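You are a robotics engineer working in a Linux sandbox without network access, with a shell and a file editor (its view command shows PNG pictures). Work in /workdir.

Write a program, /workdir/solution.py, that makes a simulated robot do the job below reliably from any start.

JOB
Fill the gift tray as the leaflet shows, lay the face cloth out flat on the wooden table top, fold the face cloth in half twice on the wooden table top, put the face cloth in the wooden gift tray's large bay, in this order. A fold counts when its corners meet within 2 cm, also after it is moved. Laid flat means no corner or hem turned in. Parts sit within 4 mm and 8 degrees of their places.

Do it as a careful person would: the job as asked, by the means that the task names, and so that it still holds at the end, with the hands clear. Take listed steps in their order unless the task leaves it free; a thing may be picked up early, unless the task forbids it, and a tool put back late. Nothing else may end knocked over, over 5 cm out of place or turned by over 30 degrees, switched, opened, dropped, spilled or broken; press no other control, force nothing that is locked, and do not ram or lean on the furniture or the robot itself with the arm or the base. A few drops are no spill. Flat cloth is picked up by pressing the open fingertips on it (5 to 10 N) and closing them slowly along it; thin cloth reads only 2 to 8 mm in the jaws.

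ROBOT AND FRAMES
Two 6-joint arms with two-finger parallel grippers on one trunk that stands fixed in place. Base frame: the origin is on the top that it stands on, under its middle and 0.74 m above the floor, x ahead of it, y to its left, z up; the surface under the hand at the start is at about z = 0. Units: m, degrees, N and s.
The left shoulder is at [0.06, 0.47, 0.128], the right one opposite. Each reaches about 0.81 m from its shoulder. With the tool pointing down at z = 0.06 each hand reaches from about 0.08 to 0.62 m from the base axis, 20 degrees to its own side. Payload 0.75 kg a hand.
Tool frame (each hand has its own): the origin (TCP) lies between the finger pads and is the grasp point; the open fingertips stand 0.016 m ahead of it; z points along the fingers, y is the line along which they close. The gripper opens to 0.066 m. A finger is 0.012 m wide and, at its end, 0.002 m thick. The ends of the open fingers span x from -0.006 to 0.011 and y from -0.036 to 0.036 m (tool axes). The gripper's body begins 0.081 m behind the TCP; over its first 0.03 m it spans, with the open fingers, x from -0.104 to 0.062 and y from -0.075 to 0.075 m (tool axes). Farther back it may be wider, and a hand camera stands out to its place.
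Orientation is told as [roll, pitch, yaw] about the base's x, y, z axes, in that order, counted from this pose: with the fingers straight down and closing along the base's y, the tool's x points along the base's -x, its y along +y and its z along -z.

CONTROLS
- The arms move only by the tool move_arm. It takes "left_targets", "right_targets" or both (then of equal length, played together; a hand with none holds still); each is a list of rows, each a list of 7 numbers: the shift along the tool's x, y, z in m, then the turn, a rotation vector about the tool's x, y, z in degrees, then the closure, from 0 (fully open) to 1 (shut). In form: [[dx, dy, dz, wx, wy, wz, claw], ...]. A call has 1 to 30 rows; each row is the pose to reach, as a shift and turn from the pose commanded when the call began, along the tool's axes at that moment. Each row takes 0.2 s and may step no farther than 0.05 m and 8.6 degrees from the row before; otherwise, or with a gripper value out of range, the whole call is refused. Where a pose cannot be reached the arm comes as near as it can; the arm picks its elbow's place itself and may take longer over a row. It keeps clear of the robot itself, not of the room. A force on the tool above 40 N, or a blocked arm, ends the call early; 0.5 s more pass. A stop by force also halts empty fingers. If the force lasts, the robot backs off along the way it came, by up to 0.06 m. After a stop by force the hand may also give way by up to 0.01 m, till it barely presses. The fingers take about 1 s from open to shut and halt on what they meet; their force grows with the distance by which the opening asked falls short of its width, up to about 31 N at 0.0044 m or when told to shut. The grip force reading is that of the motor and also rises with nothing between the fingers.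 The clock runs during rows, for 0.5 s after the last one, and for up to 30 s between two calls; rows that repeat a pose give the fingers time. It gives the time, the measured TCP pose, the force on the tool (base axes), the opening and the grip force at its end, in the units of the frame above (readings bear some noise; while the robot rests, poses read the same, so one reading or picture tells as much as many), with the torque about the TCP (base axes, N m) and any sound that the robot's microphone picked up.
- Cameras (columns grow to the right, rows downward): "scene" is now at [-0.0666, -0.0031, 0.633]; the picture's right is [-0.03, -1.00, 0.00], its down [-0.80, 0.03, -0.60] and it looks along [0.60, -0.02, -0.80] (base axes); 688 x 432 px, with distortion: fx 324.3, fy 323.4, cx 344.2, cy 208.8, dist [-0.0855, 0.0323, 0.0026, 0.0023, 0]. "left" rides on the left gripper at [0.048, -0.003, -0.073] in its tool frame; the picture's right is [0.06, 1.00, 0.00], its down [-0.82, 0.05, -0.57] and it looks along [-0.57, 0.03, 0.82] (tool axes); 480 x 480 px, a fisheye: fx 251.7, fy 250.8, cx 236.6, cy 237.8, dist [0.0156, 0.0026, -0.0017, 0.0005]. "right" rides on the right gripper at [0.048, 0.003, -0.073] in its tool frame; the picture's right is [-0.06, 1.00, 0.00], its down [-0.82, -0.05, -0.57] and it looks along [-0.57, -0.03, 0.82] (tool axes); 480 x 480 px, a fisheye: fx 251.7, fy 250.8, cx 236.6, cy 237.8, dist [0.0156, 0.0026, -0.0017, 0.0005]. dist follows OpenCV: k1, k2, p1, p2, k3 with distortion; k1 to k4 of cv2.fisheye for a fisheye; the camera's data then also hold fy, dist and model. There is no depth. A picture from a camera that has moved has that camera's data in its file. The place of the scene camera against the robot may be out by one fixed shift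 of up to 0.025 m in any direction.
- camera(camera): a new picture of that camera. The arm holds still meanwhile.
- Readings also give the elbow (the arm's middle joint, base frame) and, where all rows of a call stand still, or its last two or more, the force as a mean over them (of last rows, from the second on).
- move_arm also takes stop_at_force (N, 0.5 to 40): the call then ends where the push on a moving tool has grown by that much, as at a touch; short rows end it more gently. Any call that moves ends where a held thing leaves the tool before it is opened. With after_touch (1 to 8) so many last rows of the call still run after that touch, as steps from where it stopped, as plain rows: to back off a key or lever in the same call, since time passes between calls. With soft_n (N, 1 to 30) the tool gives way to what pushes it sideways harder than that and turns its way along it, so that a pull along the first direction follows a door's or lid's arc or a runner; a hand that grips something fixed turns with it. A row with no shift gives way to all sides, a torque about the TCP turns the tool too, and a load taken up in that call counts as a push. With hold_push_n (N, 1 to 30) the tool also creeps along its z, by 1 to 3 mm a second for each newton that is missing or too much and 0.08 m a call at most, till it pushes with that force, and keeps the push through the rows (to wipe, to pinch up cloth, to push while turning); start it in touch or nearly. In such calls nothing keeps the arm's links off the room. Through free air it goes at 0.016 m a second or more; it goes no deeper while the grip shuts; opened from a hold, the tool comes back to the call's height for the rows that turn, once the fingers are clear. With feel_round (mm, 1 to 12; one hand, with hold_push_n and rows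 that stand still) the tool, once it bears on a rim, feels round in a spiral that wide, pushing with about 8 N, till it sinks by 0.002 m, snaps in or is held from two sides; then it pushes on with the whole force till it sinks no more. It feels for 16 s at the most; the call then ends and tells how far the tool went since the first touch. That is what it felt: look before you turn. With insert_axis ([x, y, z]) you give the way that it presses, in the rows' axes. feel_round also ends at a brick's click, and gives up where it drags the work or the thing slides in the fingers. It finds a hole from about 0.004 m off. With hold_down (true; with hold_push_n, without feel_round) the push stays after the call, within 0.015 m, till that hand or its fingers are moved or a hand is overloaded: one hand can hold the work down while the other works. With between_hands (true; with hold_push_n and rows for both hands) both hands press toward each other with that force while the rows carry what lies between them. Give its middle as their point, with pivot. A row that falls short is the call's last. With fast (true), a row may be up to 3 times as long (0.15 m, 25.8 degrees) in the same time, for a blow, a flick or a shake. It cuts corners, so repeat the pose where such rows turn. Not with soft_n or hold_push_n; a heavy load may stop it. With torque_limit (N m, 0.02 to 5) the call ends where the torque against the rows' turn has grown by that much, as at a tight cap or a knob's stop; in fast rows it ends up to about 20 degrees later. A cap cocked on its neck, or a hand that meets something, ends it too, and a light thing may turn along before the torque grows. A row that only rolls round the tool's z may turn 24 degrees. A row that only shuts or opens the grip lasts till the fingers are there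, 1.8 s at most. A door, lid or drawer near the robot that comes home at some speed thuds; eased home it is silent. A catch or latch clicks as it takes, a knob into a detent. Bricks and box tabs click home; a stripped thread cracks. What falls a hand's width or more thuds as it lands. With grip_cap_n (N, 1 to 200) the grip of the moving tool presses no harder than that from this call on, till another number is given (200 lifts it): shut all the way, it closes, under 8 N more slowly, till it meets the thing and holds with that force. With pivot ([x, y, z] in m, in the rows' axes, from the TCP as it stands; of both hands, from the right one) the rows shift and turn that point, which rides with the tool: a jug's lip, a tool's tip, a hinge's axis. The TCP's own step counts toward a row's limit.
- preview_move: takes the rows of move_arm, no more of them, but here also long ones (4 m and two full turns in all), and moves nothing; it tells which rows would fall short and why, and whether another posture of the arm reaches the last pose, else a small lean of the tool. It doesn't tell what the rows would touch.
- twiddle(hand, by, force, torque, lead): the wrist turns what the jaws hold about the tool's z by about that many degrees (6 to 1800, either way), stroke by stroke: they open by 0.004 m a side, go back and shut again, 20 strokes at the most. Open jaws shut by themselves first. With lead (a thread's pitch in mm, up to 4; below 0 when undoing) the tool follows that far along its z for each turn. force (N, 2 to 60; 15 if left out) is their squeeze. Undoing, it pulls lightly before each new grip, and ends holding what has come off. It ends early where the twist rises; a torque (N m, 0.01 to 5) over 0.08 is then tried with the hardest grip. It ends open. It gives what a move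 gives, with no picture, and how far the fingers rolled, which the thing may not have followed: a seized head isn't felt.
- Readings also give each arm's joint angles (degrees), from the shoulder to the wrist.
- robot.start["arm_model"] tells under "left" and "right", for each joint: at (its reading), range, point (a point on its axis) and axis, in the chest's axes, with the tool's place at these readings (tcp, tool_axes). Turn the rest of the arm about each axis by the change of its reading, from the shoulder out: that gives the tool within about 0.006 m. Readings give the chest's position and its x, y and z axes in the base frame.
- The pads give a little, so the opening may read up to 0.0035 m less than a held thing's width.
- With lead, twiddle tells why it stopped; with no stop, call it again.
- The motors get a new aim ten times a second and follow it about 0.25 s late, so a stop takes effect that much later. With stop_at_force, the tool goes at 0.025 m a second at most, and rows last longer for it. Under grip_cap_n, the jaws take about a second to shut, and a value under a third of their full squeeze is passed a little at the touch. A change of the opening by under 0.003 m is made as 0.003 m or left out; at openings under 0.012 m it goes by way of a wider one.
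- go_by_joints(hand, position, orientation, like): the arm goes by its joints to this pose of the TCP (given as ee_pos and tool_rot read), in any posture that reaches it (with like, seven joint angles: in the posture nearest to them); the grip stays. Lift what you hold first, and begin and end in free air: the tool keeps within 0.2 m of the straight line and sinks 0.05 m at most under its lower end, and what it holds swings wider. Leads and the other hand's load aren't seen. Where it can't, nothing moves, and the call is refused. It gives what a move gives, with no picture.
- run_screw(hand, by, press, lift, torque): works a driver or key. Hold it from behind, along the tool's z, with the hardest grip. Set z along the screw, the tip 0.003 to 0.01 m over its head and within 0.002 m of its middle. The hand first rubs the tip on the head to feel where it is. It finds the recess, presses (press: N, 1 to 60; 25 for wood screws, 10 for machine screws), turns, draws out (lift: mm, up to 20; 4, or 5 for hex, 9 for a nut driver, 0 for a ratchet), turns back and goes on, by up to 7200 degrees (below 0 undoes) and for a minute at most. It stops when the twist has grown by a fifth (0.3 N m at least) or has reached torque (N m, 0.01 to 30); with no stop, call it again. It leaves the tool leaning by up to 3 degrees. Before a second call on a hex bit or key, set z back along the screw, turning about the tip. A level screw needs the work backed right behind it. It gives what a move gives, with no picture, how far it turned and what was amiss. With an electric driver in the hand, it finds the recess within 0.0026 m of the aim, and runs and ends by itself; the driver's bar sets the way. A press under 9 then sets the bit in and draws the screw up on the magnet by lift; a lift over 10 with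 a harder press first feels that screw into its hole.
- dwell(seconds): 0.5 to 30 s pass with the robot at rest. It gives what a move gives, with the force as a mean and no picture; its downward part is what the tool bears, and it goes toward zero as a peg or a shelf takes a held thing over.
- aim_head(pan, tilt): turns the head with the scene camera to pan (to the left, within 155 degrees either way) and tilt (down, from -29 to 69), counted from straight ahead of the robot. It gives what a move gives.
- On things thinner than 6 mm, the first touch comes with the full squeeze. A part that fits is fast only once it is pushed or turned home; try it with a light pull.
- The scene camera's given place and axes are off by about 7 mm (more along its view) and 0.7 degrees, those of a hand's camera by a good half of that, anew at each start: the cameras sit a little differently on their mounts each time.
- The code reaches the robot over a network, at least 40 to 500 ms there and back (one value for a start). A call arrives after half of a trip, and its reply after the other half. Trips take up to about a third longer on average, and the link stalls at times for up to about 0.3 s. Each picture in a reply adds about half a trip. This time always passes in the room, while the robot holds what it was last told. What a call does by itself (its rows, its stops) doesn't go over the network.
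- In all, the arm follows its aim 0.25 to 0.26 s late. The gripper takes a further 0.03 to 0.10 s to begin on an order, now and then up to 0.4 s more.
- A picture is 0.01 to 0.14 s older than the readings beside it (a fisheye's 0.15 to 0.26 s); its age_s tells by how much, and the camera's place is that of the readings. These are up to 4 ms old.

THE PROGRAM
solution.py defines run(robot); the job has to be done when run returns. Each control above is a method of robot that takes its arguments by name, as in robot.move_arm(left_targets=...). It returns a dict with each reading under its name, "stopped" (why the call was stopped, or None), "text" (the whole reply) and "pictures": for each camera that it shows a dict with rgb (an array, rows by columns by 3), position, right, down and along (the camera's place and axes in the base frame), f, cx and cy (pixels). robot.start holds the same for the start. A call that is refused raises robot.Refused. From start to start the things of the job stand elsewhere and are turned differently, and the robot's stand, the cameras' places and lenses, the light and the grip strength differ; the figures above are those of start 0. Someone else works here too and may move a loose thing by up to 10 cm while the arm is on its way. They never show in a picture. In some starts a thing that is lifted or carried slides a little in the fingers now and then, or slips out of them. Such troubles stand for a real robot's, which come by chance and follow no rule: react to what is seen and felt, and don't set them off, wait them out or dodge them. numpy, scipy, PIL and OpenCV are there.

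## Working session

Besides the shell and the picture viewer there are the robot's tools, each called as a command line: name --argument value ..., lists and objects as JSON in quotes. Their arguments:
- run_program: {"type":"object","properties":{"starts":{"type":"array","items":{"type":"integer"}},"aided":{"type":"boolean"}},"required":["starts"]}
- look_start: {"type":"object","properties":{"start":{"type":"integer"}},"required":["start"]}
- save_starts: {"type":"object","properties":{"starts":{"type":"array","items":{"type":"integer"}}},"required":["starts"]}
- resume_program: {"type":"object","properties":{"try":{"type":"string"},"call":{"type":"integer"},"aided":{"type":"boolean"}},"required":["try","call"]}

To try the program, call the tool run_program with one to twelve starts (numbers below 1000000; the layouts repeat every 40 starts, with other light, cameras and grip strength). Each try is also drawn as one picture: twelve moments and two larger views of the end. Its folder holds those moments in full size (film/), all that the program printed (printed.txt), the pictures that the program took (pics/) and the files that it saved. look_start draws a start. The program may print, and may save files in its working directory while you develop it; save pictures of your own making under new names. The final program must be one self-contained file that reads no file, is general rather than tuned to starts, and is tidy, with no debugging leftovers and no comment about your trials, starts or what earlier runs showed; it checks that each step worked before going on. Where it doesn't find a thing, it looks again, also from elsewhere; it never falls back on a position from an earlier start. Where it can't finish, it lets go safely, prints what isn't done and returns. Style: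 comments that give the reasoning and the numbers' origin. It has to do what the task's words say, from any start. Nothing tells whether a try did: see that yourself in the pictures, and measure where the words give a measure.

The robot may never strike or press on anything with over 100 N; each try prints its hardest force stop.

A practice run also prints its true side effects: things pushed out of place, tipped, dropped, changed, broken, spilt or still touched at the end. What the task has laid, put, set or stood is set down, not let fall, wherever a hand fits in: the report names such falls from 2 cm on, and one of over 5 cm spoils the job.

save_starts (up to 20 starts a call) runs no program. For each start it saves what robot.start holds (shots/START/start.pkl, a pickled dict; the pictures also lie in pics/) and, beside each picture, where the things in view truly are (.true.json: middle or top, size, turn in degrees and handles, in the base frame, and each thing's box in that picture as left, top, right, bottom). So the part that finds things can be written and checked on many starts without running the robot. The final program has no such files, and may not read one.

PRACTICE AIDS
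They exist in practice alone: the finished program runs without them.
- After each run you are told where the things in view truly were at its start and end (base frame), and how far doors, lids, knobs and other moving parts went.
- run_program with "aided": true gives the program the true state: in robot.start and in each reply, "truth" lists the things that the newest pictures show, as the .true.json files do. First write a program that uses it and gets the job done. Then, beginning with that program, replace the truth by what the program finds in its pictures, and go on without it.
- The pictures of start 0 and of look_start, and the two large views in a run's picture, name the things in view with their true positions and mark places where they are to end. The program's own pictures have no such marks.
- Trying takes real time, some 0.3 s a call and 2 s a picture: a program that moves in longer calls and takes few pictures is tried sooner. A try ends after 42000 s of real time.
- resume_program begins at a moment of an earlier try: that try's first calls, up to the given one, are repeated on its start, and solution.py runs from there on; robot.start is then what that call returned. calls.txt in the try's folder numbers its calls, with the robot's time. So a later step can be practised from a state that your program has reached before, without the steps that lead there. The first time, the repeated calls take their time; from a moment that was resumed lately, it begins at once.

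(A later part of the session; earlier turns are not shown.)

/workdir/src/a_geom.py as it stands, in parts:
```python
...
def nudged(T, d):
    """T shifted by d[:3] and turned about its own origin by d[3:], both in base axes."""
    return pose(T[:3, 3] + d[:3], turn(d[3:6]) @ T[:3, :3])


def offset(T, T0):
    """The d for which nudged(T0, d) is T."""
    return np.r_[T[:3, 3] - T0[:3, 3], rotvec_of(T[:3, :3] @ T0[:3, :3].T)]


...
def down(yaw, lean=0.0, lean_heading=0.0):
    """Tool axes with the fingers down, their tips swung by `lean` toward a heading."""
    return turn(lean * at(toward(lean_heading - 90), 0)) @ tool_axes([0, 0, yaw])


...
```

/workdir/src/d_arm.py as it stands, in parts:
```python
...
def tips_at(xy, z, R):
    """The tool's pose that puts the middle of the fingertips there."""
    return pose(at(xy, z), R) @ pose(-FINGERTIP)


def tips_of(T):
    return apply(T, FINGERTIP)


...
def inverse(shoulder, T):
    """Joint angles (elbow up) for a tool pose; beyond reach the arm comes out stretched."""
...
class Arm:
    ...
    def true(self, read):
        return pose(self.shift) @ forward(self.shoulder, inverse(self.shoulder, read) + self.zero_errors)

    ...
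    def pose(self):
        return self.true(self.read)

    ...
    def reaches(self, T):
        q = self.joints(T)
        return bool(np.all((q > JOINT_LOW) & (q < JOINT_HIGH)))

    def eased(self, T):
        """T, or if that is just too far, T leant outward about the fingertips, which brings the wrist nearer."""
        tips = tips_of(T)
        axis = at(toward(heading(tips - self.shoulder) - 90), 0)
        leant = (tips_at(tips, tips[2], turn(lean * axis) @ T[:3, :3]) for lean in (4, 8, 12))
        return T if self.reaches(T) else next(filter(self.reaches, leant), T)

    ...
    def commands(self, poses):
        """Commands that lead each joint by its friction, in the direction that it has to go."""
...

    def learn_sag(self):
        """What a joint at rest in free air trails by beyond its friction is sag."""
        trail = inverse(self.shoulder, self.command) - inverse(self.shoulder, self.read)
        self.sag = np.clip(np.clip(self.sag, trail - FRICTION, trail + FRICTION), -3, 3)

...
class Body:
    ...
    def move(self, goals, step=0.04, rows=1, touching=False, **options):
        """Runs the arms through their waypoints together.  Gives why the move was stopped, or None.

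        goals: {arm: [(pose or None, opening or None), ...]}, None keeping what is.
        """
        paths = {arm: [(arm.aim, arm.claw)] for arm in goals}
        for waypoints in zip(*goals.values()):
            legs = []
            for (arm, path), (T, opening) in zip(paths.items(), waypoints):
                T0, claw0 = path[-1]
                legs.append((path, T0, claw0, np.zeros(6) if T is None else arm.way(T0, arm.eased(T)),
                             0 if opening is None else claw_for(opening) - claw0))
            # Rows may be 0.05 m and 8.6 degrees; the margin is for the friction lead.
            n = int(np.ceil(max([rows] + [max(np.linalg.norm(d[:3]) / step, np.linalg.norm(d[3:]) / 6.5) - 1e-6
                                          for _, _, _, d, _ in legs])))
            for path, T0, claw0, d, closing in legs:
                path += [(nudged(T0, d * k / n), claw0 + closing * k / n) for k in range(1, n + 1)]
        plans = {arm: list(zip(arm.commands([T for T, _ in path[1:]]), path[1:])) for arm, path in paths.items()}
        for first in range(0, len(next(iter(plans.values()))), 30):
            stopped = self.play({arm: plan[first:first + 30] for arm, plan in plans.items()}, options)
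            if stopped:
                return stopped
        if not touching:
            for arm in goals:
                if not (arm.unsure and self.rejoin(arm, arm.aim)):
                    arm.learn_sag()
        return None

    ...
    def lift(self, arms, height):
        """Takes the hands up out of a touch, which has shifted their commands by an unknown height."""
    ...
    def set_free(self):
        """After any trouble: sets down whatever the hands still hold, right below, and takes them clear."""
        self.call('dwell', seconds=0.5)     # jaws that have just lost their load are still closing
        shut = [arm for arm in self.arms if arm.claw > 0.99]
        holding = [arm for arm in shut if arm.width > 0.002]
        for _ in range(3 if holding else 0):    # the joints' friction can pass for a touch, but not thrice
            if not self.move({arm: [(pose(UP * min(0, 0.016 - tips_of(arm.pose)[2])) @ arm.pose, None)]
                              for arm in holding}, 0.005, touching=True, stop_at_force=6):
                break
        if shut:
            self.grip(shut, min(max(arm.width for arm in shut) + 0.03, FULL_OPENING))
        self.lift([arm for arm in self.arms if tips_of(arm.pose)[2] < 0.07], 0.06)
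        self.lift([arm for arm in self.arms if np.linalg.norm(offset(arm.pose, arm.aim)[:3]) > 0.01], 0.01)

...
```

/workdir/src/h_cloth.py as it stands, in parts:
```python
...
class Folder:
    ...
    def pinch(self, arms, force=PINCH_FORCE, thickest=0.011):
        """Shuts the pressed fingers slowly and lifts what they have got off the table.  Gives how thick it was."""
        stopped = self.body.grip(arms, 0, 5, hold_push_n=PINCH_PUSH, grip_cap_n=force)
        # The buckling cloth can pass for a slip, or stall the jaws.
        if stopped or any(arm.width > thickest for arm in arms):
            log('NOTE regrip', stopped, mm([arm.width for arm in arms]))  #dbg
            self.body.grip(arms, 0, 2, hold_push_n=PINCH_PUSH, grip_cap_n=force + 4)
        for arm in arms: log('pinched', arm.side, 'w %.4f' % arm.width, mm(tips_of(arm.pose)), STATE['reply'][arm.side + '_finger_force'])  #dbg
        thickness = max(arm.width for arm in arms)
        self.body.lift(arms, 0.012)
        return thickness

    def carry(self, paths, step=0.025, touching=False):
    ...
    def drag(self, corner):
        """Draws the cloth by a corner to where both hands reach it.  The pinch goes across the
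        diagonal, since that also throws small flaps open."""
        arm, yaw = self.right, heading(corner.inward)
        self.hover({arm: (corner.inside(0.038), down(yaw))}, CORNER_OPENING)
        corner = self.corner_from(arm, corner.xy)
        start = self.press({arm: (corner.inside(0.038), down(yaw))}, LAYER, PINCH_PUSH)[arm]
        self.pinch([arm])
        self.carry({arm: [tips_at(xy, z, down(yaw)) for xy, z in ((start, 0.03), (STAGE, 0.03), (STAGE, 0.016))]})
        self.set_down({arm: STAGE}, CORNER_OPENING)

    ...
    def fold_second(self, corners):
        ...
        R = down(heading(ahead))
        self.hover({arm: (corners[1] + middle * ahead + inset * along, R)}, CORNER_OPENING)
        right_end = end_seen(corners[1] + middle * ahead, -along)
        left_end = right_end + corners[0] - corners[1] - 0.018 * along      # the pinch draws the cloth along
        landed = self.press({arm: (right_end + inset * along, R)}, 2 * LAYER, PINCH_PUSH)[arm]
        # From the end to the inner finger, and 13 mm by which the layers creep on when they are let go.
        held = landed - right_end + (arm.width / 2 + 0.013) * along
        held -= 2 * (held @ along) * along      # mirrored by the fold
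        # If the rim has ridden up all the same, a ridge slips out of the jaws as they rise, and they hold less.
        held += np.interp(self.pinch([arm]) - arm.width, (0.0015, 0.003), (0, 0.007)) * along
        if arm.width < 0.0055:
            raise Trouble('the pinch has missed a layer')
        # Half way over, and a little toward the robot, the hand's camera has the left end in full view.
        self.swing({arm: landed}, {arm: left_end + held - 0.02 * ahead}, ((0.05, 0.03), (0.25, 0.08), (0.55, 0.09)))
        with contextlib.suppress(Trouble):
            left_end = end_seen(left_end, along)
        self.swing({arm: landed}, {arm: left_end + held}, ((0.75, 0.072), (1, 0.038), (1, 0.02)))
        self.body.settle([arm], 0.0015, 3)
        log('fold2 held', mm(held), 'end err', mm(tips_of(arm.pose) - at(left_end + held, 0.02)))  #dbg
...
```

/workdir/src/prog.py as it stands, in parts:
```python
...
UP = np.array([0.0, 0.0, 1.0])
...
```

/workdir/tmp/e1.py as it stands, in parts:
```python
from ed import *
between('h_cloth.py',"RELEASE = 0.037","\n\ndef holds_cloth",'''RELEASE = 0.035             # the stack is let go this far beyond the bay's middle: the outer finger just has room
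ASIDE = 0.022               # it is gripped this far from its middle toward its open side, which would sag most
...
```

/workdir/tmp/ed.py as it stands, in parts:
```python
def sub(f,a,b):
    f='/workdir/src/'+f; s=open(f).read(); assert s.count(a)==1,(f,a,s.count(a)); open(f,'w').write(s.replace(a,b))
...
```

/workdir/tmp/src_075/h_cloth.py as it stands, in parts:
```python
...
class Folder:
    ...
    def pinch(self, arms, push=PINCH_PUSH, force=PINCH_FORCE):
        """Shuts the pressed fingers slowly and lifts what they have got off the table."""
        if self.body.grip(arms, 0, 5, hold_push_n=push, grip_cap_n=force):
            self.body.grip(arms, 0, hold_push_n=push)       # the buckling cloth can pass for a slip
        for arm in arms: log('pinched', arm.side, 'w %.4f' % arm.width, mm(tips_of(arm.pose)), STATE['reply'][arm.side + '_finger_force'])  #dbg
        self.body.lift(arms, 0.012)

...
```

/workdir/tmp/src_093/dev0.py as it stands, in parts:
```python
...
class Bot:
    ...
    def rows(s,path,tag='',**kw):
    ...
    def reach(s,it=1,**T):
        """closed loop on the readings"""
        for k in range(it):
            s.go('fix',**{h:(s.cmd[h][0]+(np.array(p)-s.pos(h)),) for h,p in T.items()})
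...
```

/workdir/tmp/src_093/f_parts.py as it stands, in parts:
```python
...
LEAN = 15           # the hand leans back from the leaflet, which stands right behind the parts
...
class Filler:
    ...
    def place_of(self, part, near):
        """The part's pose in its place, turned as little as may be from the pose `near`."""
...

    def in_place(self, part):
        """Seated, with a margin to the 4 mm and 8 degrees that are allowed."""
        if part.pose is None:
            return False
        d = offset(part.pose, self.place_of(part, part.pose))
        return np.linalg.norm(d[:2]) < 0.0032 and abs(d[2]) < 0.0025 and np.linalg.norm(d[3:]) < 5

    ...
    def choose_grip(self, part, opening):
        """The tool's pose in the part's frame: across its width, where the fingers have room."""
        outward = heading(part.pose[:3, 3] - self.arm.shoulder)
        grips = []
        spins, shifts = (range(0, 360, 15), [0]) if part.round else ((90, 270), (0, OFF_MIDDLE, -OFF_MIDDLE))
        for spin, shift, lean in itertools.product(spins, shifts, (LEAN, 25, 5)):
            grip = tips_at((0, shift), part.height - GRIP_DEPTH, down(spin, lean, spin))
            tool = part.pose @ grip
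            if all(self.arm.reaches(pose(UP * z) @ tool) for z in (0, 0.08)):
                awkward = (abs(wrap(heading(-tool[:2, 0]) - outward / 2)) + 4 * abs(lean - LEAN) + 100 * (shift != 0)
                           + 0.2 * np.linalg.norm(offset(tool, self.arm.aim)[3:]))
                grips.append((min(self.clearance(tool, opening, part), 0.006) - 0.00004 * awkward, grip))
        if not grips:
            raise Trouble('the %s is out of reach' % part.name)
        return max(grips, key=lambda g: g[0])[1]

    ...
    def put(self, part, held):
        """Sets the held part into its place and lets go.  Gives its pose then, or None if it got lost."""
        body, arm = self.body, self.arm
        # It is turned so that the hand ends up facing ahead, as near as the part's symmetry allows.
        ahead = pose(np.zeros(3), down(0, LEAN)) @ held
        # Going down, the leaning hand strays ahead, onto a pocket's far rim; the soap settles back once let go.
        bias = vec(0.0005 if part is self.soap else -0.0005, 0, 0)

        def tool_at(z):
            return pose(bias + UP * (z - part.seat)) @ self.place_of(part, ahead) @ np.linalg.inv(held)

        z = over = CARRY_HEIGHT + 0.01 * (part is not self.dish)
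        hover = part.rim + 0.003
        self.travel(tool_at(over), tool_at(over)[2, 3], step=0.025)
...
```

```bash
cd /workdir && python3 tmp/w5.py 107; cat tmp/w5.py; for s in 42 48 64 58 67; do grep -A3 ' pinched right' runs/110_start$s/log.txt | tail -4; done; grep -n -m3 -B8 -A3 TROUBLE runs/110_start115/log.txt | head -60
```

```text
  w0   w1   w2  held comp raw0 raw1-c2 c1-c0 stR stL z0
  7.2   7.2   7.2 -64.2   0.0  -3.0   1.0  12.0  10.0   8.0  21.0 107_start45 -0.3 1.7 5.6 1
  7.5   7.5   7.5 -62.8   0.0  -0.1   0.0   9.1  13.1   9.0  18.0 107_start153 -0.1 0.0 7.1 2
  7.8   7.6   7.6 -64.7   0.0  -5.0  -1.0  10.9   9.0   6.9  21.0 107_start68 0.6 2.1 6.2 1
  7.8   7.7   7.5 -63.0   0.0  -0.0  -0.0  10.0  11.0  10.0  21.0 107_start75 0.7 1.7 6.0 1
  8.2   8.2   7.8 -63.4   0.0  -2.0   2.0  12.0  10.0   8.0  21.0 107_start49 0.3 0.5 5.6 1
  8.5   7.4   7.4 -64.3   0.0   2.0   2.0   7.0  14.0   7.0  18.0 107_start43 0.8 1.6 6.2 1
  8.6   7.9   7.9 -65.3   0.0  -0.1  -1.0   8.2  12.1   9.0  21.0 107_start74 1.6 3.3 6.6 1
  8.8   8.4   8.4 -64.1   0.0  -3.1  -1.1  11.1  10.0   9.1  21.0 107_start46 2.3 1.6 6.1 1
  9.2   8.8   8.8 -61.0   0.7  -2.7   3.4  12.0  11.0   6.0  22.0 107_start120 2.0 -0.1 6.8 1
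  9.8   8.4   8.4 -61.5   2.8  -6.8   1.2  13.0  10.0   5.0  21.0 107_start29 -2.1 1.8 6.1 1
 10.9  10.4   9.5 -54.5   6.7  -2.9   2.2  12.1   8.1   7.0  18.0 107_start44 -0.1 -0.5 6.4 1
 11.2  10.0  10.0 -57.1   7.0  -2.9   3.1  13.0   8.0   7.0  20.0 107_start128 1.2 2.0 6.3 1
import sys,re,glob,numpy as np,ast
def rel(l):
    m=re.search(r'REL (\w+) (\[\[.*?\]\]) \[(.*?)\]',l); c3=np.array([float(x) for x in m[3].split()]); return np.vstack([np.array(ast.literal_eval(m[2]))+c3,c3])
rows=[]
for run in sys.argv[1:]:
  for d in sorted(glob.glob('/workdir/runs/%s*/log.txt'%run)):
    L=open(d).read().split('\n')
    i1=[i for i,l in enumerate(L) if 'REL step1' in l]; i2=[i for i,l in enumerate(L) if 'REL step2' in l]
    if not i1 or not i2: continue
    S=L[i1[-1]:i2[0]]; 
    if any('TROUBLE' in l for l in S) or not S: continue
    C=rel(L[i1[-1]]); y=(C[3]-C[0])[:2]; y/=np.linalg.norm(y); M=np.array([[y[1],-y[0]],y]); st=M@(C[1]-C[0])[:2]; sl=M@(C[2]-C[3])[:2]
    D=rel(L[i2[-1]]); e=[M@(D[k]-D[3])[:2] for k in range(3)]
    w0=[float(l.split(' w ')[1].split()[0])*1000 for l in S if ' pinched ' in l][0]
    k=[i for i,l in enumerate(S) if 'fold2 held' in l][0]; w2=float(S[k-1].split(' w ')[1].split()[0])*1000
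    w1=[float(l.split(' w ')[1].split()[0])*1000 for l in S if 'rejoin' in l and float(l.split(' w ')[1].split()[0])<.02][0]
    held=float(re.search(r'held \[\S+ (\S+)\]',S[k])[1]); comp=np.interp(w0,(9,11),(0,7)) if int(run)>80 else 0
    landed=[l for l in S if 'landed' in l][0].split('[')[1].split(']')[0]
    rows.append((w0,w1,w2,held,comp,e[0][1]-comp,e[1][1]-comp-sl[1],e[1][1]-e[0][1],st[1],sl[1],D[0][2]-D[3][2],d.split('/')[-2],landed,len(i2)))
print('  w0   w1   w2  held comp raw0 raw1-c2 c1-c0 stR stL z0')
for r in sorted(rows): print(' '.join('%5.1f'%x for x in r[:11]),*r[11:])
214 301.6 pinched right w 0.0148 [239.1 -168.6 6.3] 15.8
215 303.1    r rejoin aim [242.0 -168.8 34.3] err [1.6 -2.8 -2.3](-0.3 0.0 -0.3) w 0.0078 
216 305.2    r 7 aim [229.2 -60.0 106.0] err [0.2 -3.5 -3.7](-0.2 0.1 -0.1) w 0.0078 
218 306.4   see right area 0.0162 c2[0.2 5.2] | true [[172, -106, 71], [163, -104, 89], [161, 77, 18], [162, 70, 3]] 0.31
228 354.0 pinched right w 0.0118 [242.1 -165.8 8.1] 15.4
229 355.7    r rejoin aim [245.0 -165.9 36.2] err [1.1 0.1 1.9](-0.2 0.1 -0.1) w 0.0083 
230 357.9    r 7 aim [230.2 -58.4 106.0] err [0.4 -2.3 2.2](-0.0 -0.1 0.0) w 0.0083 
232 359.3   see right area 0.0160 c2[-0.6 2.2] | true [[167, -97, 72], [160, -92, 89], [162, 86, 19], [162, 78, 3]] 0.31
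233 291.5 pinched right w 0.0107 [237.4 -169.1 6.1] 13.1
234 292.8    r rejoin aim [240.3 -169.2 34.1] err [-0.1 -0.8 -2.2](-0.3 0.2 -0.3) w 0.0100 
235 294.8    r 7 aim [227.8 -68.0 106.0] err [-0.8 -0.5 -2.2](-0.4 0.0 -0.5) w 0.0100 
237 295.9   see right area 0.0153 c2[-3.9 2.2] | true [[159, -93, 64], [154, -88, 84], [161, 80, 19], [164, 77, 3]] 0.31
206 321.7 pinched right w 0.0110 [235.3 -170.4 6.3] 11.8
207 323.2    r rejoin aim [238.2 -170.5 34.3] err [-0.9 -1.1 -3.7](-0.3 0.3 -0.0) w 0.0096 
208 325.4    r 7 aim [224.9 -66.9 106.0] err [-1.7 -1.6 -4.5](-0.6 0.1 0.1) w 0.0096 
210 326.7   see right area 0.0148 c2[2.4 6.6] | true [[154, -106, 70], [148, -101, 89], [158, 79, 19], [159, 71, 3]] 0.32
227 359.4 pinched right w 0.0104 [235.4 -166.6 5.7] 15.9
228 361.1    r rejoin aim [238.2 -166.8 33.7] err [1.3 1.6 -2.0](-0.3 0.0 -0.2) w 0.0085 
229 363.4    r 7 aim [227.5 -65.6 106.0] err [-1.6 0.8 -3.7](-0.2 0.0 -0.6) w 0.0085 
231 364.8   see right area 0.0162 c2[-2.1 4.0] | true [[150, -96, 79], [150, -88, 91], [159, 82, 20], [161, 75, 3]] 0.31
46- 57  75.5 put soap dish [-2.0 1.7 49.9](0.3 -1.2 -0.3) [-0.5 0.0 0.0]
47- 58  77.4    l 3 aim [266.3 473.4 54.1] err [-1.2 -2.2 -1.0](0.0 -0.2 0.1) w 0.0554 
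48- 59  78.3    l 1 aim [266.3 473.4 54.1] err [-1.9 -0.5 -2.4](0.2 0.2 -0.6) w 0.0554 
49- 60  79.2    l 1 aim [266.3 473.4 54.1] err [-0.5 0.2 -0.3](-0.2 0.2 0.3) w 0.0554 
50- 62  80.3    see soap dish 0.40 95 [-1.5 -0.2 1.3](0.4 0.8 0.6) tilt 1.3
51- 62  80.3    tray 0.75 260 [-0.4 -0.1 0.6](0.0 -0.0 -0.1)
52- 62  80.3 put soap dish [-1.0 0.1 12.2](-0.2 0.3 0.5) [-0.5 0.0 0.0]
53- 63  82.6    l 6 aim [266.3 473.4 46.9] err [-0.7 0.9 7.8](0.3 0.5 -0.1) w 0.0554 touch
54: 63  82.6 TROUBLE the left hand cannot reach [0.26 0.47 0.04]
55: 64  83.8 TROUBLE the left hand cannot reach [0.26 0.47 0.03]
56: 65  84.9 TROUBLE the left hand cannot reach [0.26 0.47 0.03]
57- 66  86.1 TROUBLE the left hand cannot reach [0.26 0.47 0.03]
58- 67  87.2 TROUBLE the left hand cannot reach [0.26 0.47 0.03]
59- 68  88.4 TROUBLE the left hand cannot reach [0.26 0.47 0.03]
```

```bash
cd /workdir && cat > tmp/q1.py <<'E'
import sys; sys.path.insert(0,'/workdir/src')
from f_parts import *
import json,glob
sh=vec(.06,.47,.128)
for x in (.25,.266,.28,.30):
  print(x,[round(inverse(sh,tips_at((x,.473),.024,down(0,l)))[2],1) for l in (25,15,5,0)])
for s in range(40):
    t=json.load(open(glob.glob('/workdir/shots/%d/pics/*scene.true.json'%s)[0]))
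    tr=[a for a in (t if isinstance(t,list) else t['things']) if 'tray' in a['name']][0]
    if s==0: print(tr)
E
python3 tmp/q1.py; grep -n "POCKET =\|POCKET," src/c_things.py; grep -n "def park" -A25 src/e_cal.py
```

```text
0.25 [np.float64(165.1), np.float64(158.2), np.float64(151.4), np.float64(148.1)]
0.266 [np.float64(162.7), np.float64(155.6), np.float64(148.7), np.float64(145.2)]
0.28 [np.float64(160.5), np.float64(153.3), np.float64(146.2), np.float64(142.7)]
0.3 [np.float64(157.2), np.float64(149.8), np.float64(142.5), np.float64(138.9)]
{'name': 'wooden gift tray', 'centre': [0.31, 0.455, 0.018], 'size': [0.3, 0.21, 0.036], 'yaw': -90.0, 'tilt': 0, 'foot_top_z': [0.0, 0.036], 'box': [46, 194, 214, 288]}
51:OBLONG_POCKET, ROUND_POCKET, LARGE_BAY = (0.100, 0.0363), (0.100, -0.056), (-0.047, 0.0)
11:def park(body, *arms):
12-    """Takes the hands up and aside, out of the head camera's way."""
13-    goals = {}
14-    for arm in [arm for arm in arms if arm.aim is not REST[arm.side]]:
15-        up = arm.aim.copy()
16-        up[2, 3] = max(up[2, 3], 0.14)
17-        goals[arm] = [(up if arm.reaches(up) else None, None), (REST[arm.side], None)]
18-    if goals:
19-        body.move(goals)
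20-    for arm in goals:
21-        body.rejoin(arm, REST[arm.side])
22-
23-
24-def find_tray(view, rest=()):
25-    """The tray's pose by the view's camera pose; that may be well off, so the tray may come out tilted."""
26-    T, share = search(view, TRAY, (0.004, 0.03), range(0, 360, 10), list(rest), tilt=4, rise=0.015)
27-    return T if share > 0.4 else None
28-
29-
30-def levelled(T):
31-    return flat_pose(T[:2, 3], 0, yaw_of(T))
32-
33-
34-def find_mount(arm, view):
35-    """Where the camera sits on its hand, from where it sees the fingertips."""
36-    def mount(x):
```

```bash
cd /workdir/tmp && cat > e111.py <<'E'
from ed import *
sub('d_arm.py','''        """T, or if that is just too far, T leant outward about the fingertips, which brings the wrist nearer."""''',
'''        """T, or if that is just too far or too near, T leant about the fingertips to bring the wrist into reach."""''')
sub('d_arm.py','for lean in (4, 8, 12))','for lean in (4, 8, 12, -4, -8))')
sub('d_arm.py','''        for _ in range(3 if holding else 0):    # the joints' friction can pass for a touch, but not thrice
            if not self.move({arm: [(pose(UP * min(0, 0.016 - tips_of(arm.pose)[2])) @ arm.pose, None)]
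                              for arm in holding}, 0.005, touching=True, stop_at_force=6):
                break
''','''        with contextlib.suppress(Trouble):      # a hand that can go no lower lets go where it is
            for _ in range(3 if holding else 0):    # the joints' friction can pass for a touch, but not thrice
                if not self.move({arm: [(pose(UP * min(0, 0.016 - tips_of(arm.pose)[2])) @ arm.pose, None)]
                                  for arm in holding}, 0.005, touching=True, stop_at_force=6):
                    break
''')
sub('f_parts.py','''    def in_place(self, part):''','''    def seating(self, part, held):
        """The tool's pose that has the held part in its place, with the hand facing ahead as near as may be."""
        return self.place_of(part, pose(np.zeros(3), down(0, LEAN)) @ held) @ np.linalg.inv(held)

    def in_place(self, part):''')
sub('f_parts.py','(LEAN, 25, 5))','(LEAN, 25, 10, 5))')
sub('f_parts.py','''            if all(self.arm.reaches(pose(UP * z) @ tool) for z in (0, 0.08)):
''','''            seat = pose((-0.008, 0, -0.004)) @ self.seating(part, np.linalg.inv(grip))      # with room for stirring
            if all(map(self.arm.reaches, (tool, pose(UP * 0.08) @ tool, seat))):
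''')
sub('f_parts.py','''        # It is turned so that the hand ends up facing ahead, as near as the part's symmetry allows.
        ahead = pose(np.zeros(3), down(0, LEAN)) @ held
''','')
sub('f_parts.py','''@ self.place_of(part, ahead) @ np.linalg.inv(held)''','''@ self.seating(part, held)''')
sub('h_cloth.py','''lifts what they have got off the table.  Gives how thick it was."""''','''lifts what they have got off the table."""''')
sub('h_cloth.py','''        thickness = max(arm.width for arm in arms)
        self.body.lift(arms, 0.012)
        return thickness
''','''        self.body.lift(arms, 0.012)
''')
sub('h_cloth.py','''        # If the rim has ridden up all the same, a ridge slips out of the jaws as they rise, and they hold less.
        held += np.interp(self.pinch([arm]) - arm.width, (0.0015, 0.003), (0, 0.007)) * along
''','''        self.pinch([arm])
''')
E
cat ed.py; python3 e111.py && cd .. && python3 build.py dev
```

```text
def sub(f,a,b):
    f='/workdir/src/'+f; s=open(f).read(); assert s.count(a)==1,(f,a,s.count(a)); open(f,'w').write(s.replace(a,b))
def between(f,a,b,new):
    """replace from the start of a up to (not including) b"""
    f='/workdir/src/'+f; s=open(f).read(); assert s.count(a)==1,(f,a,s.count(a)); i=s.index(a); j=s.index(b,i+len(a)) if b else len(s); open(f,'w').write(s[:i]+new+s[j:])
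```

```bash
cd /workdir/tmp && cat > e111b.py <<'E'
from ed import *
sub('f_parts.py','''@ self.seating(part, held)
''','''@ self.place_of(part, goal) @ np.linalg.inv(held)
''')
sub('f_parts.py','''        # Going down, the leaning hand strays''','''        goal = self.seating(part, held) @ held
        # Going down, the leaning hand strays''')
E
python3 e111b.py && cd .. && python3 build.py dev && grep -n "def put" -A14 solution.py
```

```text
(no output)
```

run_program --starts '[115,35,75,155,42,48]' --aided true

```text
start 115: the program ran to its end; ended at 406 s after 309 calls; force stops 0; side effects: none; picture: runs/111_start115/film.png
truly, at the start (base frame, m): wooden gift tray middle [0.311, 0.374, 0.018], turned 92.0 degrees; slatted soap dish middle [0.486, 0.535, 0.024], turned -90.0 degrees; blossom bath soap middle [0.486, 0.445, 0.021], turned -90.0 degrees; hand balm tin middle [0.475, 0.38, 0.025], turned 170.0 degrees; face cloth middle [0.414, -0.384, 0.007], its own corners [[0.399, -0.434, 0.008], [0.559, -0.535, 0.024], [0.33, -0.354, 0.008], [0.304, -0.216, 0.003]], 62% lying open; wooden table top top [0.346, 0.12, 0.0], turned -90.0 degrees; wooden gift tray's large bay top [0.313, 0.327, 0.006], turned 92.0 degrees; gift board middle [0.486, 0.45, 0.004], turned -90.0 degrees
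truly, at the end (base frame, m): wooden gift tray middle [0.309, 0.374, 0.018], turned 92.0 degrees; slatted soap dish middle [0.269, 0.471, 0.022], turned -87.0 degrees; blossom bath soap middle [0.269, 0.471, 0.045], turned -87.0 degrees; hand balm tin middle [0.361, 0.476, 0.023], turned 177.0 degrees; face cloth middle [0.314, 0.327, 0.019], its own corners [[0.239, 0.268, 0.03], [0.229, 0.269, 0.024], [0.23, 0.27, 0.016], [0.244, 0.26, 0.009]], 27% lying open; wooden table top top [0.346, 0.12, 0.0], turned -90.0 degrees; wooden gift tray's large bay top [0.311, 0.327, 0.006], turned 92.0 degrees; microwave door middle [0.346, -0.804, 0.311], turned to 0.0 degrees (shut 0.0, open 100.0); gift board middle [0.486, 0.45, 0.004], turned -90.0 degrees; bath gift leaflet middle [0.649, 0.556, 0.133], turned -89.0 degrees; top left sink unit drawer middle [0.375, -0.891, 0.047], slid to 0.0 (shut 0.0, open 0.475)
truly, parts that move: microwave door turns from 0 (shut) to 100 (open) degrees: 0 at the start, 0 to 0 on the way, 0 at the end; top left sink unit drawer slides from 0 (shut) to 475 (open) mm: 0 at the start, 0 to 0 on the way, 0 at the end
The gift tray is filled, with the folded face cloth in its large bay.

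start 35: the program ran to its end; ended at 167 s after 152 calls; force stops 0; side effects: none; picture: runs/111_start35/film.png
truly, at the start (base frame, m): wooden gift tray middle [0.311, 0.374, 0.018], turned 92.0 degrees; slatted soap dish middle [0.486, 0.535, 0.024], turned -90.0 degrees; blossom bath soap middle [0.486, 0.445, 0.021], turned -90.0 degrees; hand balm tin middle [0.475, 0.38, 0.025], turned 170.0 degrees; face cloth middle [0.414, -0.384, 0.007], its own corners [[0.399, -0.434, 0.008], [0.559, -0.535, 0.024], [0.33, -0.354, 0.008], [0.304, -0.216, 0.003]], 62% lying open; wooden table top top [0.346, 0.12, 0.0], turned -90.0 degrees; wooden gift tray's large bay top [0.313, 0.327, 0.006], turned 92.0 degrees; gift board middle [0.486, 0.45, 0.004], turned -90.0 degrees; bath gift leaflet middle [0.649, 0.556, 0.133], turned -89.0 degrees
truly, at the end (base frame, m): wooden gift tray middle [0.31, 0.374, 0.018], turned 93.0 degrees; slatted soap dish middle [0.269, 0.473, 0.022], turned -87.0 degrees; blossom bath soap middle [0.269, 0.473, 0.045], turned -87.0 degrees; hand balm tin middle [0.474, 0.379, 0.025], turned 169.0 degrees; face cloth middle [0.414, -0.384, 0.007], its own corners [[0.399, -0.434, 0.008], [0.559, -0.535, 0.024], [0.33, -0.354, 0.008], [0.304, -0.216, 0.003]], 62% lying open; wooden table top top [0.346, 0.12, 0.0], turned -90.0 degrees; wooden gift tray's large bay top [0.313, 0.327, 0.006], turned 93.0 degrees; gift board middle [0.486, 0.45, 0.004], turned -90.0 degrees; bath gift leaflet middle [0.649, 0.556, 0.133], turned -89.0 degrees; microwave door middle [0.346, -0.804, 0.311], turned to 0.0 degrees (shut 0.0, open 100.0); top left sink unit drawer middle [0.375, -0.891, 0.047], slid to 0.0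 (shut 0.0, open 0.475)
truly, parts that move: microwave door turns from 0 (shut) to 100 (open) degrees: 0 at the start, 0 to 0 on the way, 0 at the end; top left sink unit drawer slides from 0 (shut) to 475 (open) mm: 0 at the start, 0 to 0 on the way, 0 at the end
Trying again, since row 1 steps farther than a row can; nothing moved
Trying again, since row 1 steps farther than a row can; nothing moved
Trying again, since row 1 steps farther than a row can; nothing moved
Trying again, since row 1 steps farther than a row can; nothing moved
Trying again, since row 1 steps farther than a row can; nothing moved
Trying again, since row 1 steps farther than a row can; nothing moved
Trying again, since row 1 steps farther than a row can; nothing moved
Trying again, since row 1 steps farther than a row can; nothing moved
Trying again, since row 1 steps farther than a row can; nothing moved
Trying again, since row 1 steps farther than a row can; nothing moved
Trying again, since row 1 steps farther than a row can; nothing moved
Trying again, since row 1 steps farther than a row can; nothing moved
Trying again, since row 1 steps farther than a row can; nothing moved
Not done: fill the gift tray; spread the face cloth, fold it twice and put it in the large bay.  Reason: not in its place: the tin.
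The hands could not be taken clear: row 1 steps farther than a row can; nothing moved.

start 75: the program ran to its end; ended at 418 s after 251 calls; force stops 0; side effects: none; picture: runs/111_start75/film.png
truly, at the start (base frame, m): wooden gift tray middle [0.311, 0.374, 0.018], turned 92.0 degrees; slatted soap dish middle [0.486, 0.535, 0.024], turned -90.0 degrees; blossom bath soap middle [0.486, 0.445, 0.021], turned -90.0 degrees; hand balm tin middle [0.475, 0.38, 0.025], turned 170.0 degrees; face cloth middle [0.414, -0.384, 0.007], its own corners [[0.399, -0.434, 0.008], [0.559, -0.535, 0.024], [0.33, -0.354, 0.008], [0.304, -0.216, 0.003]], 62% lying open; wooden table top top [0.346, 0.12, 0.0], turned -90.0 degrees; wooden gift tray's large bay top [0.313, 0.327, 0.006], turned 92.0 degrees; gift board middle [0.486, 0.45, 0.004], turned -90.0 degrees; bath gift leaflet middle [0.649, 0.556, 0.133], turned -89.0 degrees
truly, at the end (base frame, m): wooden gift tray middle [0.31, 0.373, 0.018], turned 93.0 degrees; slatted soap dish middle [0.269, 0.471, 0.022], turned -87.0 degrees; blossom bath soap middle [0.269, 0.471, 0.045], turned -87.0 degrees; hand balm tin middle [0.361, 0.477, 0.023], turned 172.0 degrees; face cloth middle [0.315, 0.325, 0.019], its own corners [[0.247, 0.258, 0.033], [0.234, 0.264, 0.022], [0.232, 0.262, 0.016], [0.245, 0.258, 0.009]], 27% lying open; wooden table top top [0.346, 0.12, 0.0], turned -90.0 degrees; wooden gift tray's large bay top [0.312, 0.326, 0.006], turned 93.0 degrees; microwave door middle [0.346, -0.804, 0.311], turned to 0.0 degrees (shut 0.0, open 100.0); gift board middle [0.486, 0.45, 0.004], turned -90.0 degrees; bath gift leaflet middle [0.649, 0.556, 0.133], turned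 -89.0 degrees
truly, parts that move: microwave door turns from 0 (shut) to 100 (open) degrees: 0 at the start, 0 to 0 on the way, 0 at the end; top left sink unit drawer slides from 0 (shut) to 475 (open) mm: 0 at the start, 0 to 0 on the way, 0 at the end
The gift tray is filled, with the folded face cloth in its large bay.

start 155: the program ran to its end; ended at 359 s after 245 calls; force stops 0; side effects: none; picture: runs/111_start155/film.png
truly, at the start (base frame, m): wooden gift tray middle [0.311, 0.374, 0.018], turned 92.0 degrees; slatted soap dish middle [0.486, 0.535, 0.024], turned -90.0 degrees; blossom bath soap middle [0.486, 0.445, 0.021], turned -90.0 degrees; hand balm tin middle [0.475, 0.38, 0.025], turned 170.0 degrees; face cloth middle [0.414, -0.384, 0.007], its own corners [[0.399, -0.434, 0.008], [0.559, -0.535, 0.024], [0.33, -0.354, 0.008], [0.304, -0.216, 0.003]], 62% lying open; wooden table top top [0.346, 0.12, 0.0], turned -90.0 degrees; wooden gift tray's large bay top [0.313, 0.327, 0.006], turned 92.0 degrees; gift board middle [0.486, 0.45, 0.004], turned -90.0 degrees
truly, at the end (base frame, m): wooden gift tray middle [0.308, 0.373, 0.018], turned 93.0 degrees; slatted soap dish middle [0.267, 0.471, 0.022], turned -87.0 degrees; blossom bath soap middle [0.266, 0.47, 0.045], turned -87.0 degrees; hand balm tin middle [0.358, 0.476, 0.023], turned 172.0 degrees; face cloth middle [0.312, 0.33, 0.019], its own corners [[0.238, 0.283, 0.03], [0.227, 0.276, 0.021], [0.223, 0.272, 0.016], [0.237, 0.269, 0.009]], 27% lying open; wooden table top top [0.346, 0.12, 0.0], turned -90.0 degrees; wooden gift tray's large bay top [0.31, 0.326, 0.006], turned 93.0 degrees; microwave door middle [0.346, -0.804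, 0.311], turned to 0.0 degrees (shut 0.0, open 100.0); gift board middle [0.486, 0.45, 0.004], turned -90.0 degrees; bath gift leaflet middle [0.649, 0.556, 0.133], turned -89.0 degrees; top left sink unit drawer middle [0.375, -0.891, 0.047], slid to 0.0 (shut 0.0, open 0.475)
truly, parts that move: microwave door turns from 0 (shut) to 100 (open) degrees: 0 at the start, 0 to 0 on the way, 0 at the end; microwave turntable turns from 0 (shut) to 90 (open) degrees: 0 at the start, 0 to 0 on the way, 0 at the end; top left sink unit drawer slides from 0 (shut) to 475 (open) mm: 0 at the start, 0 to 0 on the way, 0 at the end
The gift tray is filled, with the folded face cloth in its large bay.

start 42: the program ran to its end; ended at 393 s after 273 calls; force stops 0; side effects: none; picture: runs/111_start42/film.png
truly, at the start (base frame, m): wooden gift tray middle [0.316, 0.34, 0.018], turned -90.0 degrees; slatted soap dish middle [0.486, 0.435, 0.024], turned -90.0 degrees; blossom bath soap middle [0.486, 0.345, 0.021], turned -90.0 degrees; hand balm tin middle [0.365, 0.549, 0.017], turned -16.0 degrees; face cloth middle [0.472, -0.449, 0.007], its own corners [[0.483, -0.5, 0.008], [0.672, -0.513, 0.024], [0.385, -0.462, 0.008], [0.296, -0.353, 0.003]], 62% lying open; wooden table top top [0.346, 0.02, 0.0], turned -90.0 degrees; wooden gift tray's large bay top [0.316, 0.387, 0.006], turned -90.0 degrees; gift board middle [0.486, 0.35, 0.004], turned -90.0 degrees
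truly, at the end (base frame, m): wooden gift tray middle [0.316, 0.339, 0.018], turned -90.0 degrees; slatted soap dish middle [0.352, 0.239, 0.022], turned -91.0 degrees; blossom bath soap middle [0.353, 0.24, 0.045], turned -91.0 degrees; hand balm tin middle [0.259, 0.24, 0.023], turned -21.0 degrees; face cloth middle [0.32, 0.385, 0.019], its own corners [[0.248, 0.321, 0.029], [0.237, 0.325, 0.022], [0.236, 0.322, 0.016], [0.249, 0.322, 0.009]], 27% lying open; wooden table top top [0.346, 0.02, 0.0], turned -90.0 degrees; wooden gift tray's large bay top [0.316, 0.386, 0.006], turned -90.0 degrees; bath gift leaflet middle [0.636, 0.45, 0.133], turned -90.0 degrees; gift board middle [0.486, 0.35, 0.004], turned -90.0 degrees; microwave door middle [0.346, -0.904, 0.311], turned to 0.0 degrees (shut 0.0, open 100.0)
truly, parts that move: microwave door turns from 0 (shut) to 100 (open) degrees: 0 at the start, 0 to 0 on the way, 0 at the end
The gift tray is filled, with the folded face cloth in its large bay.

start 48: the program ran to its end; ended at 477 s after 307 calls; force stops 0; side effects: none; picture: runs/111_start48/film.png
truly, at the start (base frame, m): wooden gift tray middle [0.316, 0.39, 0.018], turned -90.0 degrees; slatted soap dish middle [0.486, 0.485, 0.024], turned -90.0 degrees; blossom bath soap middle [0.486, 0.395, 0.021], turned -90.0 degrees; hand balm tin middle [0.469, 0.248, 0.021], turned 28.0 degrees; face cloth middle [0.39, -0.416, 0.007], its own corners [[0.381, -0.468, 0.008], [0.551, -0.55, 0.024], [0.304, -0.395, 0.008], [0.262, -0.261, 0.003]], 62% lying open; wooden table top top [0.346, 0.07, 0.0], turned -90.0 degrees; wooden gift tray's large bay top [0.316, 0.437, 0.006], turned -90.0 degrees; gift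 board middle [0.486, 0.4, 0.004], turned -90.0 degrees
truly, at the end (base frame, m): wooden gift tray middle [0.319, 0.392, 0.018], turned -90.0 degrees; slatted soap dish middle [0.355, 0.292, 0.022], turned -90.0 degrees; blossom bath soap middle [0.354, 0.293, 0.045], turned -90.0 degrees; hand balm tin middle [0.264, 0.291, 0.023], turned 39.0 degrees; face cloth middle [0.318, 0.444, 0.019], its own corners [[0.243, 0.386, 0.031], [0.235, 0.39, 0.021], [0.232, 0.384, 0.016], [0.243, 0.382, 0.009]], 28% lying open; wooden table top top [0.346, 0.07, 0.0], turned -90.0 degrees; wooden gift tray's large bay top [0.318, 0.439, 0.006], turned -90.0 degrees; microwave door middle [0.346, -0.854, 0.311], turned to 0.0 degrees (shut 0.0, open 100.0); gift board middle [0.486, 0.4, 0.004], turned -90.0 degrees; bath gift leaflet middle [0.636, 0.5, 0.133], turned -90.0 degrees
truly, parts that move: microwave door turns from 0 (shut) to 100 (open) degrees: 0 at the start, 0 to 0 on the way, 0 at the end; microwave turntable turns from 0 (shut) to 90 (open) degrees: 0 at the start, 0 to 0 on the way, 0 at the end
The gift tray is filled, with the folded face cloth in its large bay.
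```

```bash
cd /workdir && grep -n -m2 -B22 -A4 TROUBLE runs/111_start35/log.txt | cut -c1-220; tail -30 runs/111_start35/calls.txt | cut -c1-250 | head -20
```

```text
94-102 122.8    l 5 aim [268.8 471.0 67.1] err [0.4 1.2 8.1](0.2 -0.5 -0.2) w 0.0429 touch
95-103 125.5    l 10 aim [268.9 471.0 61.1] err [0.6 1.8 3.7](0.2 -0.4 0.3) w 0.0429 
96-104 127.7    l 8 aim [268.9 471.0 61.1] err [-1.1 3.6 2.4](0.2 0.1 0.1) w 0.0429 
97-106 128.8    see soap 0.77 89 [-0.2 -0.1 0.3](-0.3 0.8 -0.1) tilt 1.2
98-106 128.8    tray 0.84 265 [-0.1 -0.0 -0.1](-0.0 -0.0 0.0)
99-106 128.8 put soap [0.4 2.2 2.0](-0.1 0.9 0.0) [1.0 -1.0 0.0]
100-108 132.0    l 5 aim [268.1 474.5 113.5] err [0.3 3.2 5.2](0.5 -0.2 0.5) w 0.0540 
101-109 132.8    l rejoin aim [268.1 474.5 113.5] err [1.3 1.5 -1.5](0.1 -0.3 0.1) w 0.0540 
102-111 133.9    tray 0.87 366 [-0.1 0.2 -0.1](0.0 0.1 0.0)
103-111 133.9    see soap 0.80 77 [-0.1 -0.5 -0.7](-0.2 -1.9 0.0) tilt 0.9
104-111 133.9 RESULT soap [0.3 1.7 1.3](-0.3 -1.1 0.1)
105-112 136.7    l 8 aim [480.3 385.2 105.6] err [0.8 -0.2 -3.9](0.5 0.2 0.3) w 0.0579 
106-114 137.8    see tin 0.64 94 [-9.0 -7.0 4.4](-3.0 3.3 0.0) tilt 1.7
107-115 139.4    l 1 aim [473.1 380.8 69.1] err [1.3 -0.3 -4.0](0.0 0.1 -0.4) w 0.0579 
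108-116 140.2    l 1 aim [473.1 380.8 69.1] err [-1.0 1.2 -6.3](0.4 0.9 -0.5) w 0.0579 
109-117 141.0    l 1 aim [473.1 380.8 69.1] err [0.3 0.4 -1.3](-0.2 -0.0 0.4) w 0.0579 
110-118 141.8    l 1 aim [473.1 380.8 69.1] err [0.1 0.1 -0.3](-0.2 -0.1 0.5) w 0.0579 
111-120 142.9    see tin 0.75 78 [-0.9 0.2 1.1](1.0 0.9 0.0) tilt 0.4
112-121 145.2    l 5 aim [473.2 379.8 46.3] err [-1.3 -1.3 0.8](0.2 0.0 -0.3) w 0.0579 
113-123 149.1   STOP stopped in row 6 (left hand): the held thing left the tool; the commanded pose is now the measured one
114-123 149.1    l 11 aim [440.8 403.5 100.7] err [82.8 -72.5 -1.6](-0.4 -0.2 -4.3) w 0.0180 slip
115-123 149.1 RESULT tin None
116:123 149.1 TROUBLE row 1 steps farther than a row can; nothing moved
117:125 151.7 TROUBLE row 1 steps farther than a row can; nothing moved
118-126 152.9 TROUBLE row 1 steps farther than a row can; nothing moved
119-127 154.1 TROUBLE row 1 steps farther than a row can; nothing moved
120-128 155.3 TROUBLE row 1 steps farther than a row can; nothing moved
121-129 156.6 TROUBLE row 1 steps farther than a row can; nothing moved
109 132.8 s go_by_joints
110 133.9 s dwell
111 134.0 s camera
112 136.7 s move_arm
113 137.8 s dwell
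114 137.9 s camera
115 139.4 s move_arm
116 140.2 s move_arm
117 141.0 s move_arm
118 141.8 s move_arm
119 142.9 s dwell
120 143.0 s camera
121 145.2 s move_arm
122 146.6 s move_arm
123 149.1 s move_arm
124 150.4 s dwell
125 151.7 s move_arm
126 152.9 s dwell
127 154.1 s dwell
128 155.3 s dwell
```

```bash
cd /workdir/tmp && cat > e112.py <<'E'
from ed import *
sub('d_arm.py','''    def learn_sag(self):''','''    def rows(self, poses):
        """Their commands, cut to what a row may step: after a stop the first one also takes up the sag."""
        def follow(before, command):
            d = offset(command, before)
            return nudged(before, d / max(1, np.linalg.norm(d[:3]) / 0.049, np.linalg.norm(d[3:]) / 8.5))

        return list(itertools.accumulate(self.commands(poses), follow, initial=self.command))[1:]

    def learn_sag(self):''')
sub('d_arm.py','arm.commands([T for T, _ in path[1:]])','arm.rows([T for T, _ in path[1:]])')
E
python3 e112.py; cat main_drop2.py; cat ds.sh; cd ..; grep -n "def offset" -A14 src/a_geom.py
```

```text
def run(robot):
    body=Body(Spy(robot)); tray=calibrate(body); f=Filler(body,tray); v=variant(); rng=np.random.default_rng(v); arm=body.left
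    f.survey(); forced=v%40>=30 or v>=80 and v%4==1; left={'soap dish':int(v%3==0),'soap':int(v%3!=0),'tin':1+(v%2)}; put=f.put
    def dropper(part,held):
        if not left[part.name]: return put(part,held)
        left[part.name]-=1; origin=arm.pose@held
        goal=f.place_of(part,pose(np.zeros(3),down(0,LEAN))@held); u=rng.uniform(0.35,0.8) if v<40 else rng.uniform(0.15,0.95) if v<80 else rng.choice([0.0,0.1,0.3,0.5,0.9,1.0])
        P=goal.copy(); P[:3,3]=at(origin[:2,3]+u*(goal-origin)[:2,3],CARRY_HEIGHT+0.01*(part is not f.dish))
        T=P@np.linalg.inv(held)
        if forced: T=nudged(T,np.r_[0,0,0.03+0.02*rng.random(),rng.choice([-50,50]),0,0])
        if not arm.reaches(T): T=P@np.linalg.inv(held)
        f.travel(T,T[2,3],step=0.025); body.grip([arm],FULL_OPENING); log('DROP',part.name); checkpoint('drop%d'%STATE['calls'],body,tray)
    f.put=dropper
    try: f.fill()
    except Trouble as e: log('GAVE UP',e)
    park(body,arm); body.look(); final_parts()
for d in /workdir/runs/$1*; do echo "== $(basename $d) $(grep -c . $d/log.txt)"; grep -h "DROP\|REFINED\|LOCATED\|plan turn\|TROUBLE\|GAVE\|PARTS\|RESULT.*None" $d/log.txt | sed 's/^ *\([0-9]*\) *[0-9.]* /\1 /; s/ err \[.*//' | cut -c1-120 | grep -v "RESULT"; done
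88:def offset(T, T0):
89-    """The d for which nudged(T0, d) is T."""
90-    return np.r_[T[:3, 3] - T0[:3, 3], rotvec_of(T[:3, :3] @ T0[:3, :3].T)]
91-
92-
93-def tool_axes(rpy):
94-    return Rotation.from_euler('xyz', rpy, degrees=True).as_matrix() @ FINGERS_DOWN
95-
96-
97-def down(yaw, lean=0.0, lean_heading=0.0):
98-    """Tool axes with the fingers down, their tips swung by `lean` toward a heading."""
99-    return turn(lean * at(toward(lean_heading - 90), 0)) @ tool_axes([0, 0, yaw])
100-
101-
102-# ----------------------------------------------------------------------------
```

```bash
cd /workdir && sed -i 's/def rows(self, poses)/def paced_commands(self, poses)/; s/arm.rows(\[T/arm.paced_commands([T/; s/"""Their commands, cut to what/"""Commands cut to what/' src/d_arm.py && python3 - <<'E'
import sys; sys.path.insert(0,'tmp')
from ed import *
sub('d_arm.py','''        plans = {arm: list(zip(arm.paced_commands([T for T, _ in path[1:]]), path[1:])) for arm, path in paths.items()}
''','''        plans = {arm: list(zip(arm.paced_commands([T for T, _ in path]), path)) for arm, (_, *path) in paths.items()}
''')
E
python3 build.py dev tmp/main_drop2.py
```

```text
(no output)
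```

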